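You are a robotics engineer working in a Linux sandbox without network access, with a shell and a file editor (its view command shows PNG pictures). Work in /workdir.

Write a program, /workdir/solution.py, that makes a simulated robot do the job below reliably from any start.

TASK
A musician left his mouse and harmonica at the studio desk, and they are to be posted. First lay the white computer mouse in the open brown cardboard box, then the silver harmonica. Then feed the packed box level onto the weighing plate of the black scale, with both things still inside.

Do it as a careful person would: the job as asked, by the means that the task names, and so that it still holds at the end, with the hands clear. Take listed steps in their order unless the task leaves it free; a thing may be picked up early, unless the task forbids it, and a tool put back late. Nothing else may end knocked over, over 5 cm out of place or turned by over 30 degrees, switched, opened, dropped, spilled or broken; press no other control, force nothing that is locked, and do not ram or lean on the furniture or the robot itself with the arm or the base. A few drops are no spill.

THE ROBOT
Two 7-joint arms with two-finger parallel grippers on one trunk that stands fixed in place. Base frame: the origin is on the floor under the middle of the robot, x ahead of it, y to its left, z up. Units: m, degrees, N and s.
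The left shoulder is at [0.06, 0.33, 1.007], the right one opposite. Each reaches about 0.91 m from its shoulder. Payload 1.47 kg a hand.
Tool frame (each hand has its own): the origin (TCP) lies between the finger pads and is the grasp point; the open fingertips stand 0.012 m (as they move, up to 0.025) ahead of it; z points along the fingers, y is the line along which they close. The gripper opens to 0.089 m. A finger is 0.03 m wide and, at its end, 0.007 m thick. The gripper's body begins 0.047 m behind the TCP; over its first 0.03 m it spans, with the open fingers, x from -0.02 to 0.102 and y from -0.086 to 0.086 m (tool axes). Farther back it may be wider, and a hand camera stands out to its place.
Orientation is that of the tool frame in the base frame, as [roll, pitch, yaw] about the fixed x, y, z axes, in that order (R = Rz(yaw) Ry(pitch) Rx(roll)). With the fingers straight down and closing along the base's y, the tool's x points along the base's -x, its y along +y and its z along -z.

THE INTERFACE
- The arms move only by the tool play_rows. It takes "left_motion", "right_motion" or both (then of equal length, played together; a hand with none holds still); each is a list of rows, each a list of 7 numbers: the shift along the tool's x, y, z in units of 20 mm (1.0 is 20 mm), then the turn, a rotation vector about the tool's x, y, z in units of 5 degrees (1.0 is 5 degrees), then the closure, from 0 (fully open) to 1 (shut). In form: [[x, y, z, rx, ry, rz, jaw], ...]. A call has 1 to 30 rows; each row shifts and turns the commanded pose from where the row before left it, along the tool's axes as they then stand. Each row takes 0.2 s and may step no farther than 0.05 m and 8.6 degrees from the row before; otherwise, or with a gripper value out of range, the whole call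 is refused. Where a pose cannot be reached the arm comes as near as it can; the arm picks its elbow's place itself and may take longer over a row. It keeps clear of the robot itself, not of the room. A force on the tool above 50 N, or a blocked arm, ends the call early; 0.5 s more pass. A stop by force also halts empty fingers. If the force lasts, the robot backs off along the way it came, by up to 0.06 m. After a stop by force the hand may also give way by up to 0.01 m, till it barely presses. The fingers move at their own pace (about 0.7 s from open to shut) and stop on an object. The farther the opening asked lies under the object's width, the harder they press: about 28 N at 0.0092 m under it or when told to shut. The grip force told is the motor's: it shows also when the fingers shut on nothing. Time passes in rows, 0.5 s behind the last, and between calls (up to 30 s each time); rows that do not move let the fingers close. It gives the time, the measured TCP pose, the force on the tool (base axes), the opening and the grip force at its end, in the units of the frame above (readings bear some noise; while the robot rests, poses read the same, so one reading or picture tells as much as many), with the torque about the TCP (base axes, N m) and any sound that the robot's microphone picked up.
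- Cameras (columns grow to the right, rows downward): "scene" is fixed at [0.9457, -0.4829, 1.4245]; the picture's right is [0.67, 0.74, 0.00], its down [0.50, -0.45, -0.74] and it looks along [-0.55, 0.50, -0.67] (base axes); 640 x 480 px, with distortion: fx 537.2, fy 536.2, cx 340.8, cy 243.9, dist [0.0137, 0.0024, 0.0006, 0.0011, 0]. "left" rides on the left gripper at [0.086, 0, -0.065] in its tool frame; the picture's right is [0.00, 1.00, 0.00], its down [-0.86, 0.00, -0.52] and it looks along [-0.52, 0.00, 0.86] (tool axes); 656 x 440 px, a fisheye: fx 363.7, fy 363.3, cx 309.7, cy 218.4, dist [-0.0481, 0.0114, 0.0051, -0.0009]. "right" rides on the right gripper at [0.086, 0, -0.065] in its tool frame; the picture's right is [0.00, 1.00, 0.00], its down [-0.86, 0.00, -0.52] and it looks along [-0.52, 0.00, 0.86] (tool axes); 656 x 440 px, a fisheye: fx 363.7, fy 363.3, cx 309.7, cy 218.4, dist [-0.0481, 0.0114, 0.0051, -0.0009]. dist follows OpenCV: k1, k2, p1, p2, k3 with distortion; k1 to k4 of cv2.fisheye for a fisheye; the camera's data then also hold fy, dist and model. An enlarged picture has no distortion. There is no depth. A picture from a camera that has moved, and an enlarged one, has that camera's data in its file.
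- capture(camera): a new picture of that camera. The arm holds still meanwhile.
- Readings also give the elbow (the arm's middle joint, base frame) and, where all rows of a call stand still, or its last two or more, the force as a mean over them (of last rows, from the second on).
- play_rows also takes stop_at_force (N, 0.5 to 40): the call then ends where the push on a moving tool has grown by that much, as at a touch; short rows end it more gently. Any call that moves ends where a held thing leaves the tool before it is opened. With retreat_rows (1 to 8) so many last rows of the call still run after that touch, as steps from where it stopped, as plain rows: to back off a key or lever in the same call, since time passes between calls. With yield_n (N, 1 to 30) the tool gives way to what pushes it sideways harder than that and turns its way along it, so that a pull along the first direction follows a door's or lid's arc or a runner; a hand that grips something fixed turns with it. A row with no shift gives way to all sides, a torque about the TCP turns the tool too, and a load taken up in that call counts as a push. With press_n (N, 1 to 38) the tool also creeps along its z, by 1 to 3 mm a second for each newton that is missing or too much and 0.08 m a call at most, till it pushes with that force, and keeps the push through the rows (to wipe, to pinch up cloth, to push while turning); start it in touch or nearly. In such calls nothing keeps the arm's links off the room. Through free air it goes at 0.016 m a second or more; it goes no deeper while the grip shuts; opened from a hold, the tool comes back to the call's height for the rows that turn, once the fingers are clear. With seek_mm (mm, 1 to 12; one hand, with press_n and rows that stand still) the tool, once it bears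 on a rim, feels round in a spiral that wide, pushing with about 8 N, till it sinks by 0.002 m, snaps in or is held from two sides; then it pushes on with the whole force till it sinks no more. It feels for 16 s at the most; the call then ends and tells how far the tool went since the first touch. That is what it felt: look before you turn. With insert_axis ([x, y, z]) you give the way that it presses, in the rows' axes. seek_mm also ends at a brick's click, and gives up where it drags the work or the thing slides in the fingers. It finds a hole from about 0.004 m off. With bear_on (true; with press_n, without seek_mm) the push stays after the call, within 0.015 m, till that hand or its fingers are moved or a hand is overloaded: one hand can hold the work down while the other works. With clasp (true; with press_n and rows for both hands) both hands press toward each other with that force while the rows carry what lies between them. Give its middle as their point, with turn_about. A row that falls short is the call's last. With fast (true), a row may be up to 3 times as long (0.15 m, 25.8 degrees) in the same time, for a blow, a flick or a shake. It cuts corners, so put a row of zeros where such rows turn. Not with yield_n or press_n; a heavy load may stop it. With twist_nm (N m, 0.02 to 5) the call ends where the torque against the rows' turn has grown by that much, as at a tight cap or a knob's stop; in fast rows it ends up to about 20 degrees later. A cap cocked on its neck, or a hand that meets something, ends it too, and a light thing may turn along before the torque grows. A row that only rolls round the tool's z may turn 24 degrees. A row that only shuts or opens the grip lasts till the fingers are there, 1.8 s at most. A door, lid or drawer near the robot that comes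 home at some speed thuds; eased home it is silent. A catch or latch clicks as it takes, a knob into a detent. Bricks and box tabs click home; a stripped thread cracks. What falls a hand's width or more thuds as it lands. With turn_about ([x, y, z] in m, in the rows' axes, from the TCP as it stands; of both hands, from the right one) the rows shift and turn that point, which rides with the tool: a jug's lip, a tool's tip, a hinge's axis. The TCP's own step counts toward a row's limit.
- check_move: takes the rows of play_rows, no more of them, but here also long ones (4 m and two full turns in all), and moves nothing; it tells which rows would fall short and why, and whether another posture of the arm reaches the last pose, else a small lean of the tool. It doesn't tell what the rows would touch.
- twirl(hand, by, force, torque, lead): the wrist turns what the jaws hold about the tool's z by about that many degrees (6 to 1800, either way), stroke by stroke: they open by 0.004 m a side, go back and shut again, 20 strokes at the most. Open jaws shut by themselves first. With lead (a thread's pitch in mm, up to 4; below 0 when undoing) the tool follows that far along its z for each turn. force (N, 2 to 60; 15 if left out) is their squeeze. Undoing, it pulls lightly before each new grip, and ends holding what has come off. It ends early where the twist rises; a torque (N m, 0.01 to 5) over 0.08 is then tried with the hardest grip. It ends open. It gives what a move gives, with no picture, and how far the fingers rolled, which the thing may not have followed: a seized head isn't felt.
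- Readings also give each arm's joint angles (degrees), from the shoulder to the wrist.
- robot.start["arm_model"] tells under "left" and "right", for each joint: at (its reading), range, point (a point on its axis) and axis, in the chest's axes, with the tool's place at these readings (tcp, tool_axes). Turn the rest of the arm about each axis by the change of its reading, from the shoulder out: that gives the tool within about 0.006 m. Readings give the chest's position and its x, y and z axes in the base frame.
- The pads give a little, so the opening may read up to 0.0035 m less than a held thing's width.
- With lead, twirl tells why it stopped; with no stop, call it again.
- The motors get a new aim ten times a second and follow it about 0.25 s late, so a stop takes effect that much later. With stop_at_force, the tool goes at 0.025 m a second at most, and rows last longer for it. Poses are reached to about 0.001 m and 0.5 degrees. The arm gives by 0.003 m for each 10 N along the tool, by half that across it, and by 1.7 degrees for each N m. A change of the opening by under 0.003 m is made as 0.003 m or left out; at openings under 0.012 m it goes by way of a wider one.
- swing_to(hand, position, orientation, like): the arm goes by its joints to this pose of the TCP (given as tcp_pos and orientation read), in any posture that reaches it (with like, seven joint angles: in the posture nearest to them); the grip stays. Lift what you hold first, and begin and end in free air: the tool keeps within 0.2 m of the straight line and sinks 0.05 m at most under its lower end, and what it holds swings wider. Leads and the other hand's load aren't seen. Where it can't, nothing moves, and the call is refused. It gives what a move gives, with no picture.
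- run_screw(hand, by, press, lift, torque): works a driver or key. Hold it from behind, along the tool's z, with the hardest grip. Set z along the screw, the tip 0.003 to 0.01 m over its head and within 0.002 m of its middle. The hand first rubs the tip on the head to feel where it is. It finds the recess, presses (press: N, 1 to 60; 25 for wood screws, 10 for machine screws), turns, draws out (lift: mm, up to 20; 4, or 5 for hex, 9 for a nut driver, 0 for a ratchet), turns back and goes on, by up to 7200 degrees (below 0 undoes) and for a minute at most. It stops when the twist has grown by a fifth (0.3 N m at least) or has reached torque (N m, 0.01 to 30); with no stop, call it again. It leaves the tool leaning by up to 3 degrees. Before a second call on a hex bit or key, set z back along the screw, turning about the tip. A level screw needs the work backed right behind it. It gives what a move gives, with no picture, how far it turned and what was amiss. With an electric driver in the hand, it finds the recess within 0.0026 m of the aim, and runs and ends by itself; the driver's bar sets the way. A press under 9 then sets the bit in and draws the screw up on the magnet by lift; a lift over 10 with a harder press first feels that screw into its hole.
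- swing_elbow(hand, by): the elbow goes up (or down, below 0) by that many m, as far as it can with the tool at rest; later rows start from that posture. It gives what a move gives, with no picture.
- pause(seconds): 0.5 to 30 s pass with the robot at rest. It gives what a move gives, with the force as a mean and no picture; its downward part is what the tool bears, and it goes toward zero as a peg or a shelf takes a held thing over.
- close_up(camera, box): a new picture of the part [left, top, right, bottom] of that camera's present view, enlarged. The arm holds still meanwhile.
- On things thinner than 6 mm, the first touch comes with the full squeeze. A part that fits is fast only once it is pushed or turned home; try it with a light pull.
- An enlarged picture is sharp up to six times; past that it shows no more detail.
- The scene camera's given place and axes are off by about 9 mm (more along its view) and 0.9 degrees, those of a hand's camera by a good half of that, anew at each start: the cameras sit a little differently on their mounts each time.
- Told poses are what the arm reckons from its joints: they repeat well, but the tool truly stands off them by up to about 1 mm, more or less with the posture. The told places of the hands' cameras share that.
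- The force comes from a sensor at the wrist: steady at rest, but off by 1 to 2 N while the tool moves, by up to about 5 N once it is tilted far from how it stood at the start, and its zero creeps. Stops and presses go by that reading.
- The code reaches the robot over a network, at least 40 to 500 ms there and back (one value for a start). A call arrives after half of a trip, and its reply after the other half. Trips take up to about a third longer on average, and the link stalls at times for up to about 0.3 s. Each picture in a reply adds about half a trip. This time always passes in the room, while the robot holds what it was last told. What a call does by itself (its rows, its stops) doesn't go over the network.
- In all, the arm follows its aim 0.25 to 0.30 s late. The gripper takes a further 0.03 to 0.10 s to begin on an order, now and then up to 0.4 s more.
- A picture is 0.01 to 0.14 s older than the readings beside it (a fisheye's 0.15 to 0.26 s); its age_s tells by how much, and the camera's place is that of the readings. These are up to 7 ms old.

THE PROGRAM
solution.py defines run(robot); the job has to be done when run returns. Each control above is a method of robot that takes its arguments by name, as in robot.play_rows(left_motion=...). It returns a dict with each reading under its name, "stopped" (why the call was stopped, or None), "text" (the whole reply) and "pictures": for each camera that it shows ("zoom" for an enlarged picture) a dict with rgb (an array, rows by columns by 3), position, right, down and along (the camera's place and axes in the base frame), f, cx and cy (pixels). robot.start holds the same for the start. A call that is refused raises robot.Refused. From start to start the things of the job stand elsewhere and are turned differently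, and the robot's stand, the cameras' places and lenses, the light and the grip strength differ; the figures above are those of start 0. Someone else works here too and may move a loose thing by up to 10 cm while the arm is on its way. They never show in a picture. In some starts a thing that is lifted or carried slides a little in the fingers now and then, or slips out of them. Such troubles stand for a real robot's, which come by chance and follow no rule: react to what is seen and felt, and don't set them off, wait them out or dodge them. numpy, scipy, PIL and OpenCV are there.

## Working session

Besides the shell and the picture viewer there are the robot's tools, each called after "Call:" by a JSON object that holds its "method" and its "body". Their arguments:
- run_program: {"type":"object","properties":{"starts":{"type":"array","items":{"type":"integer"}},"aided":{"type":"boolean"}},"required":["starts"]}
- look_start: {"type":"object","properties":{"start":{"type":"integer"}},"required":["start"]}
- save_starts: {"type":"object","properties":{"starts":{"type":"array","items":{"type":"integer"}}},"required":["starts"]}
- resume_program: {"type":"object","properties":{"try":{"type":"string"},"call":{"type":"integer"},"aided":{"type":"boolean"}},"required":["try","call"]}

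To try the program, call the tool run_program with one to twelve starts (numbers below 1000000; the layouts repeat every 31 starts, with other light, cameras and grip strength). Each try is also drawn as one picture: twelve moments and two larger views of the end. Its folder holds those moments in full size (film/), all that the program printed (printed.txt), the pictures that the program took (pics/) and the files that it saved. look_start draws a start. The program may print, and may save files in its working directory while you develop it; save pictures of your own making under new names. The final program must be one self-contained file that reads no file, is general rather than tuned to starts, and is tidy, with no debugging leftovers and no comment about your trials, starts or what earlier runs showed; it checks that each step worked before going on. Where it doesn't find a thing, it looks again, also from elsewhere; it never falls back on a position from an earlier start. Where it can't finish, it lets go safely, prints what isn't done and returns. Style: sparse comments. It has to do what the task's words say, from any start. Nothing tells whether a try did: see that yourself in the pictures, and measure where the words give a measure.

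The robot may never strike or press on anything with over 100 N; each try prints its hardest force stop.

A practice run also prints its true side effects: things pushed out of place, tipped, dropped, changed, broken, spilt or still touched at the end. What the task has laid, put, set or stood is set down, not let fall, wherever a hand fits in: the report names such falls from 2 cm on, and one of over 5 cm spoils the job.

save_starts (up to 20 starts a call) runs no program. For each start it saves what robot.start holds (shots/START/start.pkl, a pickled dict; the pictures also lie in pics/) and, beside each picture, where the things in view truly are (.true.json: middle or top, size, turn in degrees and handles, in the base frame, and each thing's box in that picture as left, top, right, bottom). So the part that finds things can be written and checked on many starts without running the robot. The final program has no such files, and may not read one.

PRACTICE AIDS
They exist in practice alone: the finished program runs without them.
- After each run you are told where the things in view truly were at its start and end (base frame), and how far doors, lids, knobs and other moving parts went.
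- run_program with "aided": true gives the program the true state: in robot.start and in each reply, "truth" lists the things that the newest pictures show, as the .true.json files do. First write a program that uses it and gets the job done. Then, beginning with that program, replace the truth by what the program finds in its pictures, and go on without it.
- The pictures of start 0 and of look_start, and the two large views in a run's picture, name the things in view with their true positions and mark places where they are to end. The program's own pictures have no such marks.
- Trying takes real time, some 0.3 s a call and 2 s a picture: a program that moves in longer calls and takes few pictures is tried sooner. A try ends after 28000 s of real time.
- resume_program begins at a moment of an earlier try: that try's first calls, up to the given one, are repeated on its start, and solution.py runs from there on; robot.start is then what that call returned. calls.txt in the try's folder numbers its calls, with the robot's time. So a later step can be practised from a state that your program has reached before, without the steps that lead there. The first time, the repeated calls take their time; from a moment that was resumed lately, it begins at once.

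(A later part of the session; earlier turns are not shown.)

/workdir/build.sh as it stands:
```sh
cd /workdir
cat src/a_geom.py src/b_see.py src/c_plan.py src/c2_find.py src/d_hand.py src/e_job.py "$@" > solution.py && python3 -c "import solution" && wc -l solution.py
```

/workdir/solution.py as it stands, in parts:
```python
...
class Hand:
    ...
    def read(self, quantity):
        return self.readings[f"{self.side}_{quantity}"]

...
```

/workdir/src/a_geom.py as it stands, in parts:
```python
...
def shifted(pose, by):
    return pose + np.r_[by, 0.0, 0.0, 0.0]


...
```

Call:
{"method": "run_program", "body": {"starts": [23,17,15,16,28,5], "aided": true}}

```text
start 23: the program ran to its end; ended at 233 s after 99 calls; force stops 0; side effects: none; picture: runs/022_start23/film.png
truly, at the start (base frame, m): computer mouse middle [0.615, 0.375, 0.776], turned -78.0 degrees; mailing box top [0.57, 0.088, 0.763], turned 9.0 degrees; harmonica middle [0.838, -0.071, 0.769], turned -73.0 degrees; mailing box middle [0.57, 0.088, 0.78], turned 9.0 degrees; kitchen scale pan top [0.618, -0.15, 0.778], turned -90.0 degrees; kitchen scale tare button middle [0.514, -0.205, 0.779], slid to -0.0 (shut 0.0, open 0.002); kitchen scale middle [0.6, -0.15, 0.769], turned -90.0 degrees; round mouse pad middle [0.637, 0.385, 0.761], turned -90.0 degrees; small video monitor middle [0.767, 0.252, 0.838], turned -92.0 degrees
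truly, at the end (base frame, m): computer mouse middle [0.614, -0.175, 0.794], turned 92.0 degrees; mailing box top [0.615, -0.149, 0.781], turned -90.0 degrees; harmonica middle [0.616, -0.104, 0.79], turned 0.0 degrees; mailing box middle [0.615, -0.149, 0.798], turned -90.0 degrees; kitchen scale pan top [0.618, -0.15, 0.778], turned -90.0 degrees; kitchen scale tare button middle [0.514, -0.205, 0.779], slid to -0.0 (shut 0.0, open 0.002); kitchen scale middle [0.6, -0.15, 0.769], turned -90.0 degrees; small video monitor middle [0.767, 0.252, 0.838], turned -92.0 degrees; first red patch lead plug middle [0.76, -0.223, 0.766], turned -1.0 degrees; round mouse pad middle [0.637, 0.385, 0.761], turned -90.0 degrees
truly, parts that move: kitchen scale tare button slides from 0 (shut) to 2 (open) mm: -0 at the start, -0 to -0 on the way, -0 at the end; modeller power button slides from 0 (shut) to 3 (open) mm: -0 at the start, -0 to -0 on the way, -0 at the end; modeller level knob turns from 0 (shut) to 270 (open) degrees: 135 at the start, 135 to 135 on the way, 135 at the end; modeller treble knob turns from 0 (shut) to 270 (open) degrees: 135 at the start, 135 to 135 on the way, 135 at the end; modeller bass knob turns from 0 (shut) to 270 (open) degrees: 135 at the start, 135 to 135 on the way, 135 at the end; modeller store button slides from 0 (shut) to 3 (open) mm: -0 at the start, -0 to -0 on the way, -0 at the end; modeller drive knob turns from 0 (shut) to 270 (open) degrees: 135 at the start, 135 to 135 on the way, 135 at the end; modeller preset dial turns from 0 (shut) to 160 (open) degrees: 0 at the start, 0 to 0 on the way, 0 at the end
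nudged
Done.
cpu 29 looks 28

start 17: the program ran to its end; ended at 267 s after 113 calls; force stops 0; side effects: none; picture: runs/022_start17/film.png
truly, at the start (base frame, m): computer mouse middle [0.565, 0.275, 0.776], turned -78.0 degrees; mailing box top [0.539, -0.018, 0.763], turned -119.0 degrees; harmonica middle [0.78, -0.145, 0.769], turned 57.0 degrees; mailing box middle [0.539, -0.018, 0.78], turned -119.0 degrees; kitchen scale pan top [0.568, -0.25, 0.778], turned -90.0 degrees; round mouse pad middle [0.587, 0.285, 0.761], turned -90.0 degrees; kitchen scale tare button middle [0.464, -0.305, 0.779], slid to -0.0 (shut 0.0, open 0.002); small video monitor middle [0.717, 0.152, 0.838], turned -92.0 degrees; kitchen scale middle [0.55, -0.25, 0.769], turned -90.0 degrees
truly, at the end (base frame, m): computer mouse middle [0.573, -0.23, 0.794], turned -90.0 degrees; mailing box top [0.567, -0.256, 0.781], turned -90.0 degrees; harmonica middle [0.571, -0.297, 0.79], turned 180.0 degrees; mailing box middle [0.567, -0.256, 0.798], turned -90.0 degrees; kitchen scale pan top [0.568, -0.25, 0.778], turned -90.0 degrees; kitchen scale middle [0.55, -0.25, 0.769], turned -90.0 degrees; kitchen scale tare button middle [0.464, -0.305, 0.779], slid to -0.0 (shut 0.0, open 0.002); small video monitor middle [0.717, 0.152, 0.838], turned -92.0 degrees; round mouse pad middle [0.587, 0.285, 0.761], turned -90.0 degrees; computer power button middle [0.814, -0.106, 0.844], slid to -0.0 (shut 0.0, open 0.003); first red patch lead plug middle [0.71, -0.323, 0.766], turned -1.0 degrees
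truly, parts that move: kitchen scale tare button slides from 0 (shut) to 2 (open) mm: -0 at the start, -0 to -0 on the way, -0 at the end; computer power button slides from 0 (shut) to 3 (open) mm: -0 at the start, -0 to -0 on the way, -0 at the end; modeller power button slides from 0 (shut) to 3 (open) mm: -0 at the start, -0 to -0 on the way, -0 at the end; modeller level knob turns from 0 (shut) to 270 (open) degrees: 135 at the start, 135 to 135 on the way, 135 at the end; modeller treble knob turns from 0 (shut) to 270 (open) degrees: 135 at the start, 135 to 135 on the way, 135 at the end; modeller bass knob turns from 0 (shut) to 270 (open) degrees: 135 at the start, 135 to 135 on the way, 135 at the end; modeller store button slides from 0 (shut) to 3 (open) mm: -0 at the start, -0 to -0 on the way, -0 at the end; modeller drive knob turns from 0 (shut) to 270 (open) degrees: 135 at the start, 135 to 135 on the way, 135 at the end
nudged
Looking again: the harmonica does not seem to be between the fingers.
Done.
cpu 34 looks 32

start 15: the program ran to its end; ended at 213 s after 97 calls; force stops 0; side effects: none; picture: runs/022_start15/film.png
truly, at the start (base frame, m): computer mouse middle [0.565, 0.175, 0.776], turned -78.0 degrees; mailing box top [0.558, -0.045, 0.763], turned 91.0 degrees; harmonica middle [0.755, -0.325, 0.769], turned -62.0 degrees; mailing box middle [0.558, -0.045, 0.78], turned 91.0 degrees; kitchen scale pan top [0.568, -0.35, 0.778], turned -90.0 degrees; kitchen scale middle [0.55, -0.35, 0.769], turned -90.0 degrees; kitchen scale tare button middle [0.464, -0.405, 0.779], slid to -0.0 (shut 0.0, open 0.002); first red patch lead plug middle [0.71, -0.423, 0.766], turned -1.0 degrees; computer power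 button middle [0.814, -0.206, 0.844], slid to -0.0 (shut 0.0, open 0.003); first blue patch lead plug middle [0.78, -0.433, 0.766], turned -1.0 degrees; computer record button middle [0.814, -0.206, 0.797], slid to -0.0 (shut 0.0, open 0.003); round mouse pad middle [0.587, 0.185, 0.761], turned -90.0 degrees; red patch lead middle [0.73, -0.59, 0.764]; small video monitor middle [0.717, 0.052, 0.838], turned -92.0 degrees
truly, at the end (base frame, m): computer mouse middle [0.571, -0.324, 0.794], turned -89.0 degrees; mailing box top [0.568, -0.351, 0.781], turned 89.0 degrees; harmonica middle [0.568, -0.397, 0.79], turned -2.0 degrees; mailing box middle [0.568, -0.351, 0.798], turned 89.0 degrees; kitchen scale pan top [0.568, -0.35, 0.778], turned -90.0 degrees; round mouse pad middle [0.587, 0.185, 0.761], turned -90.0 degrees; small video monitor middle [0.717, 0.052, 0.838], turned -92.0 degrees; kitchen scale middle [0.55, -0.35, 0.769], turned -90.0 degrees; kitchen scale tare button middle [0.464, -0.405, 0.779], slid to -0.0 (shut 0.0, open 0.002); computer power button middle [0.814, -0.206, 0.844], slid to -0.0 (shut 0.0, open 0.003); curved screen middle [0.945, 0.407, 1.101], turned -90.0 degrees
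truly, parts that move: kitchen scale tare button slides from 0 (shut) to 2 (open) mm: -0 at the start, -0 to -0 on the way, -0 at the end; computer power button slides from 0 (shut) to 3 (open) mm: -0 at the start, -0 to -0 on the way, -0 at the end; computer record button slides from 0 (shut) to 3 (open) mm: -0 at the start, -0 to -0 on the way, -0 at the end; modeller power button slides from 0 (shut) to 3 (open) mm: -0 at the start, -0 to -0 on the way, -0 at the end; modeller level knob turns from 0 (shut) to 270 (open) degrees: 135 at the start, 135 to 135 on the way, 135 at the end; modeller treble knob turns from 0 (shut) to 270 (open) degrees: 135 at the start, 135 to 135 on the way, 135 at the end; modeller bass knob turns from 0 (shut) to 270 (open) degrees: 135 at the start, 135 to 135 on the way, 135 at the end; modeller store button slides from 0 (shut) to 3 (open) mm: -0 at the start, -0 to -0 on the way, -0 at the end
nudged
Done.
cpu 33 looks 28

start 16: the program ran to its end; ended at 245 s after 99 calls; force stops 0; side effects: none; picture: runs/022_start16/film.png
truly, at the start (base frame, m): computer mouse middle [0.565, 0.275, 0.776], turned -78.0 degrees; mailing box top [0.527, 0.05, 0.763], turned 160.0 degrees; harmonica middle [0.762, -0.136, 0.769], turned 46.0 degrees; mailing box middle [0.527, 0.05, 0.78], turned 160.0 degrees; kitchen scale pan top [0.568, -0.25, 0.778], turned -90.0 degrees; kitchen scale middle [0.55, -0.25, 0.769], turned -90.0 degrees; kitchen scale tare button middle [0.464, -0.305, 0.779], slid to -0.0 (shut 0.0, open 0.002); round mouse pad middle [0.587, 0.285, 0.761], turned -90.0 degrees; first red patch lead plug middle [0.71, -0.323, 0.766], turned -1.0 degrees; small video monitor middle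 [0.717, 0.152, 0.838], turned -92.0 degrees; computer power button middle [0.814, -0.106, 0.844], slid to -0.0 (shut 0.0, open 0.003); first blue patch lead plug middle [0.78, -0.333, 0.766], turned -1.0 degrees; computer record button middle [0.814, -0.106, 0.797], slid to -0.0 (shut 0.0, open 0.003); red patch lead middle [0.73, -0.49, 0.764]
truly, at the end (base frame, m): computer mouse middle [0.57, -0.228, 0.794], turned -90.0 degrees; mailing box top [0.566, -0.257, 0.781], turned 90.0 degrees; harmonica middle [0.567, -0.301, 0.79], turned 0.0 degrees; mailing box middle [0.566, -0.257, 0.798], turned 90.0 degrees; kitchen scale pan top [0.568, -0.25, 0.778], turned -90.0 degrees; kitchen scale middle [0.55, -0.25, 0.769], turned -90.0 degrees; kitchen scale tare button middle [0.464, -0.305, 0.779], slid to -0.0 (shut 0.0, open 0.002); small video monitor middle [0.717, 0.152, 0.838], turned -92.0 degrees; round mouse pad middle [0.587, 0.285, 0.761], turned -90.0 degrees; computer power button middle [0.814, -0.106, 0.844], slid to -0.0 (shut 0.0, open 0.003); first red patch lead plug middle [0.71, -0.323, 0.766], turned -1.0 degrees
truly, parts that move: kitchen scale tare button slides from 0 (shut) to 2 (open) mm: -0 at the start, -0 to -0 on the way, -0 at the end; computer power button slides from 0 (shut) to 3 (open) mm: -0 at the start, -0 to -0 on the way, -0 at the end; computer record button slides from 0 (shut) to 3 (open) mm: -0 at the start, -0 to -0 on the way, -0 at the end; modeller level knob turns from 0 (shut) to 270 (open) degrees: 135 at the start, 135 to 135 on the way, 135 at the end; modeller treble knob turns from 0 (shut) to 270 (open) degrees: 135 at the start, 135 to 135 on the way, 135 at the end; modeller bass knob turns from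 0 (shut) to 270 (open) degrees: 135 at the start, 135 to 135 on the way, 135 at the end; modeller store button slides from 0 (shut) to 3 (open) mm: -0 at the start, -0 to -0 on the way, -0 at the end; modeller drive knob turns from 0 (shut) to 270 (open) degrees: 135 at the start, 135 to 135 on the way, 135 at the end
nudged
Done.
cpu 29 looks 28

start 28: the program ran to its end; ended at 217 s after 98 calls; force stops 0; side effects: none; picture: runs/022_start28/film.png
truly, at the start (base frame, m): computer mouse middle [0.565, 0.225, 0.776], turned -78.0 degrees; mailing box top [0.497, -0.026, 0.763], turned 80.0 degrees; harmonica middle [0.767, -0.103, 0.769], turned -143.0 degrees; mailing box middle [0.497, -0.026, 0.78], turned 80.0 degrees; kitchen scale pan top [0.568, -0.3, 0.778], turned -90.0 degrees; kitchen scale middle [0.55, -0.3, 0.769], turned -90.0 degrees; kitchen scale tare button middle [0.464, -0.355, 0.779], slid to -0.0 (shut 0.0, open 0.002); first red patch lead plug middle [0.71, -0.373, 0.766], turned -1.0 degrees; round mouse pad middle [0.587, 0.235, 0.761], turned -90.0 degrees; computer power button middle [0.814, -0.156, 0.844], slid to -0.0 (shut 0.0, open 0.003); computer record button middle [0.814, -0.156, 0.797], slid to -0.0 (shut 0.0, open 0.003); first blue patch lead plug middle [0.78, -0.383, 0.766], turned -1.0 degrees; small video monitor middle [0.717, 0.102, 0.838], turned -92.0 degrees; red patch lead middle [0.73, -0.54, 0.764]; cable tester test button middle [0.892, -0.47, 0.814], slid to -0.0 (shut 0.0, open 0.003); blue patch lead middle [0.8, -0.55, 0.764]
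truly, at the end (base frame, m): computer mouse middle [0.568, -0.276, 0.794], turned -90.0 degrees; mailing box top [0.564, -0.301, 0.781], turned 90.0 degrees; harmonica middle [0.563, -0.346, 0.79], turned -180.0 degrees; mailing box middle [0.564, -0.301, 0.798], turned 90.0 degrees; kitchen scale pan top [0.568, -0.3, 0.778], turned -90.0 degrees; round mouse pad middle [0.587, 0.235, 0.761], turned -90.0 degrees; kitchen scale middle [0.55, -0.3, 0.769], turned -90.0 degrees; small video monitor middle [0.717, 0.102, 0.838], turned -92.0 degrees; kitchen scale tare button middle [0.464, -0.355, 0.779], slid to -0.0 (shut 0.0, open 0.002); computer power button middle [0.814, -0.156, 0.844], slid to -0.0 (shut 0.0, open 0.003)
truly, parts that move: kitchen scale tare button slides from 0 (shut) to 2 (open) mm: -0 at the start, -0 to -0 on the way, -0 at the end; computer power button slides from 0 (shut) to 3 (open) mm: -0 at the start, -0 to -0 on the way, -0 at the end; computer record button slides from 0 (shut) to 3 (open) mm: -0 at the start, -0 to -0 on the way, -0 at the end; cable tester test button slides from 0 (shut) to 3 (open) mm: -0 at the start, -0 to -0 on the way, -0 at the end; modeller power button slides from 0 (shut) to 3 (open) mm: -0 at the start, -0 to -0 on the way, -0 at the end; modeller level knob turns from 0 (shut) to 270 (open) degrees: 135 at the start, 135 to 135 on the way, 135 at the end; modeller treble knob turns from 0 (shut) to 270 (open) degrees: 135 at the start, 135 to 135 on the way, 135 at the end; modeller bass knob turns from 0 (shut) to 270 (open) degrees: 135 at the start, 135 to 135 on the way, 135 at the end
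nudged
Done.
cpu 29 looks 28

start 5: the program ran to its end; ended at 207 s after 96 calls; force stops 0; side effects: none; picture: runs/022_start5/film.png
truly, at the start (base frame, m): computer mouse middle [0.515, 0.225, 0.776], turned -78.0 degrees; mailing box top [0.474, -0.044, 0.763], turned -64.0 degrees; harmonica middle [0.701, -0.121, 0.769], turned 6.0 degrees; mailing box middle [0.474, -0.044, 0.78], turned -64.0 degrees; kitchen scale pan top [0.518, -0.3, 0.778], turned -90.0 degrees; round mouse pad middle [0.537, 0.235, 0.761], turned -90.0 degrees; small video monitor middle [0.667, 0.102, 0.838], turned -92.0 degrees; kitchen scale middle [0.5, -0.3, 0.769], turned -90.0 degrees; kitchen scale tare button middle [0.414, -0.355, 0.779], slid to -0.0 (shut 0.0, open 0.002); first red patch lead plug middle [0.66, -0.373, 0.766], turned -1.0 degrees; computer power button middle [0.764, -0.156, 0.844], slid to -0.0 (shut 0.0, open 0.003); computer record button middle [0.764, -0.156, 0.797], slid to -0.0 (shut 0.0, open 0.003)
truly, at the end (base frame, m): computer mouse middle [0.52, -0.271, 0.794], turned -90.0 degrees; mailing box top [0.515, -0.299, 0.781], turned -91.0 degrees; harmonica middle [0.514, -0.346, 0.79], turned -1.0 degrees; mailing box middle [0.515, -0.299, 0.798], turned -91.0 degrees; kitchen scale pan top [0.518, -0.3, 0.778], turned -90.0 degrees; round mouse pad middle [0.537, 0.235, 0.761], turned -90.0 degrees; kitchen scale middle [0.5, -0.3, 0.769], turned -90.0 degrees; small video monitor middle [0.667, 0.102, 0.838], turned -92.0 degrees; kitchen scale tare button middle [0.414, -0.355, 0.779], slid to -0.0 (shut 0.0, open 0.002); computer power button middle [0.764, -0.156, 0.844], slid to -0.0 (shut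 0.0, open 0.003)
truly, parts that move: kitchen scale tare button slides from 0 (shut) to 2 (open) mm: -0 at the start, -0 to -0 on the way, -0 at the end; computer power button slides from 0 (shut) to 3 (open) mm: -0 at the start, -0 to -0 on the way, -0 at the end; computer record button slides from 0 (shut) to 3 (open) mm: -0 at the start, -0 to -0 on the way, -0 at the end; modeller power button slides from 0 (shut) to 3 (open) mm: -0 at the start, -0 to -0 on the way, -0 at the end; modeller level knob turns from 0 (shut) to 270 (open) degrees: 135 at the start, 135 to 135 on the way, 135 at the end; modeller treble knob turns from 0 (shut) to 270 (open) degrees: 135 at the start, 135 to 135 on the way, 135 at the end; modeller bass knob turns from 0 (shut) to 270 (open) degrees: 135 at the start, 135 to 135 on the way, 135 at the end; modeller store button slides from 0 (shut) to 3 (open) mm: -0 at the start, -0 to -0 on the way, -0 at the end
nudged
Done.
cpu 31 looks 28
```

```bash
cd /workdir && for s in 23 17 15 16 28 5; do echo "== $s"; grep "nudge n[0-9][0-9]\|search harmonica" runs/022_start$s/moves.txt | awk '/confirm/{c++} c>=1&&n<5{print;n++}' | sed 's/search harmonica//; s/, 0.0, 0.0\]/]/; s/stopped in.*/STOP/' | cut -c1-175; done
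```

```text
== 23
#  confirm look 15 [0.838, -0.072, 0.76, 106.735] q0.94 seen1.00 ERR [0, -1, 0] -0
97.0 r nudge n19 -> [0.825, -0.066, 0.801, -86.404, 14.421, -42.732] miss [-0.1, -1.0, 6.7, 0.0, 0.1, -0.1] w0.0000 F[0.9, 0.2, -0.2] J[26.0, 62.0, -7.0, 72.0, 31.0, 3.0, 81.0
102.3 r nudge n23 -> [0.754, -0.136, 0.801, -86.269, 14.593, -43.286] miss [0.6, 1.0, 0.0, 0.1, 0.2, -0.6] w0.0000 F[0.2, 0.4, 4.5] J[8.0, 47.0, 15.0, 100.0, 29.0, -14.0, 68.0
#  search_desk look 17 [0.766, -0.139, 0.76, 107.996] q0.92 seen1.00 ERR [-2, 1, 0] -0
#  confirm look 18 [0.771, -0.142, 0.76, 108.12] q0.92 seen1.00 ERR [3, -2, 0] 0
== 17
#  confirm look 15 [0.773, -0.159, 0.76, 56.238] q0.78 seen1.00 ERR [-7, -14, 0] -1
95.0 r nudge n19 -> [0.761, -0.152, 0.801, -90.774, 11.017, -43.814] miss [0.3, -0.4, 6.5, -0.0, -0.1, -0.2] w0.0000 F[2.0, 0.8, 1.3] J[15.0, 46.0, -1.0, 102.0, -3.0, -13.0, 1
98.1 r nudge n12 -> [0.721, -0.168, 0.801, -90.727, 11.073, -44.298] miss [1.0, 0.6, -0.2, 0.0, 0.1, -0.5] w0.0000 F[3.2, 1.1, 4.8] J[14.0, 41.0, -1.0, 113.0, -3.0, -20.0, 107
#  search_desk look 17 [0.739, -0.164, 0.76, 57.741] q0.94 seen1.00 ERR [-1, -2, 0] 1
#  confirm look 18 [0.74, -0.162, 0.76, 56.581] q0.92 seen1.00 ERR [0, 0, 0] -0
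== 15
#  confirm look 15 [0.753, -0.326, 0.76, 114.924] q0.90 seen0.92 ERR [-2, -1, 0] -3
95.4 r nudge n19 -> [0.757, -0.354, 0.802, -74.936, 0.143, -34.804] miss [0.5, -0.1, 6.8, 0.0, 0.1, 0.2] w0.0000 F[-0.2, 0.0, 0.6] J[0.0, 41.0, -1.0, 103.0, 18.0, 2.0, 57.0] S
#  search_desk look 17 [0.736, -0.32, 0.76, 117.064] q0.84 seen1.00 ERR [2, -3, 0] -1
#  confirm look 18 [0.735, -0.317, 0.76, 117.379] q0.87 seen1.00 ERR [1, 0, 0] -1
#  search_desk look 22 [0.564, -0.09, 0.763, 1.101] q0.87 seen1.00 ERR [4, 1, 0] 0
== 16
#  confirm look 15 [0.761, -0.136, 0.76, 46.396] q0.81 seen1.00 ERR [-1, 0, 0] 0
107.4 r nudge n19 -> [0.752, -0.128, 0.802, -104.677, 11.622, -43.669] miss [0.7, -0.5, 5.4, 0.1, -0.2, -0.2] w0.0000 F[0.2, -0.1, 2.1] J[19.0, 46.0, -3.0, 102.0, 0.0, -14.0, 
#  search_desk look 17 [0.741, -0.157, 0.76, 46.024] q0.95 seen1.00 ERR [-3, -4, 0] 0
#  confirm look 18 [0.745, -0.155, 0.76, 45.817] q0.94 seen1.00 ERR [1, -2, 0] -0
#  search_desk look 22 [0.568, 0.031, 0.763, 69.396] q0.94 seen1.00 ERR [-1, -5, 0] -1
== 28
#  confirm look 15 [0.766, -0.11, 0.76, 36.015] q0.92 seen1.00 ERR [-1, -7, 0] -1
95.2 r nudge n19 -> [0.758, -0.106, 0.805, -117.58, 13.564, -42.994] miss [-0.3, -0.2, 6.3, -0.4, -0.2, -0.2] w0.0000 F[0.1, 0.1, 0.5] J[18.0, 47.0, -0.0, 99.0, 1.0, -11.0, 13
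99.2 r nudge n17 -> [0.69, -0.107, 0.805, -116.963, 13.799, -43.157] miss [2.2, -0.9, -0.3, 0.6, 0.2, -0.2] w0.0000 F[0.9, 0.5, 4.5] J[22.0, 39.0, -1.0, 116.0, 5.0, -20.0, 133
#  search_desk look 17 [0.694, -0.106, 0.76, 37.043] q0.96 seen1.00 ERR [-6, -2, 0] 0
#  confirm look 18 [0.7, -0.103, 0.76, 36.759] q0.81 seen1.00 ERR [0, 1, 0] -0
== 5
#  confirm look 15 [0.698, -0.124, 0.76, 2.77] q0.96 seen1.00 ERR [-3, -3, 0] -3
94.4 r nudge n19 -> [0.691, -0.137, 0.801, -57.11, 14.256, -42.589] miss [-0.9, 0.3, 6.5, -0.2, 0.3, 0.2] w0.0000 F[0.6, 0.0, 0.4] J[18.0, 38.0, -4.0, 118.0, -11.0, -21.0, 85.
98.7 r nudge n18 -> [0.622, -0.138, 0.801, -56.998, 14.292, -42.921] miss [1.6, -0.7, -0.1, 0.1, 0.0, -0.3] w0.0000 F[0.8, 0.8, 4.1] J[25.0, 32.0, -7.0, 133.0, -5.0, -30.0, 83
#  search_desk look 17 [0.63, -0.121, 0.76, 6.681] q0.97 seen1.00 ERR [-3, 1, 0] -0
#  confirm look 18 [0.631, -0.124, 0.76, 5.298] q0.91 seen1.00 ERR [-2, -2, 0] -2
```

```bash
cd /workdir && cat > tidy.py <<'E'
import ast,re
s=open('solution.py').read();t=ast.parse(s);names=set()
for n in ast.walk(t):
    if isinstance(n,(ast.FunctionDef,ast.ClassDef)): names.add(n.name)
for n in t.body:
    if isinstance(n,ast.Assign): names|={x.id for x in n.targets if isinstance(x,ast.Name)}
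    if isinstance(n,(ast.Import,ast.ImportFrom)): names|={a.asname or a.name for a in n.names}
print('unused',[n for n in sorted(names) if len(re.findall(r'\b'+re.escape(n)+r'\b',s))<2])
print('long',[i+1 for i,l in enumerate(s.split('\n')) if len(l)>100 or l!=l.rstrip()])
print('bad',re.findall(r'truth|open\(|pickle|imwrite|start \d|trial|debug',s))
E
sh build.sh && python3 tidy.py && md5sum solution.py && cp solution.py v/final_b.py
```

```text
1426 solution.py
unused []
long []
bad []
92c9073d5802cdf40013079af14d4a2f  solution.py
```

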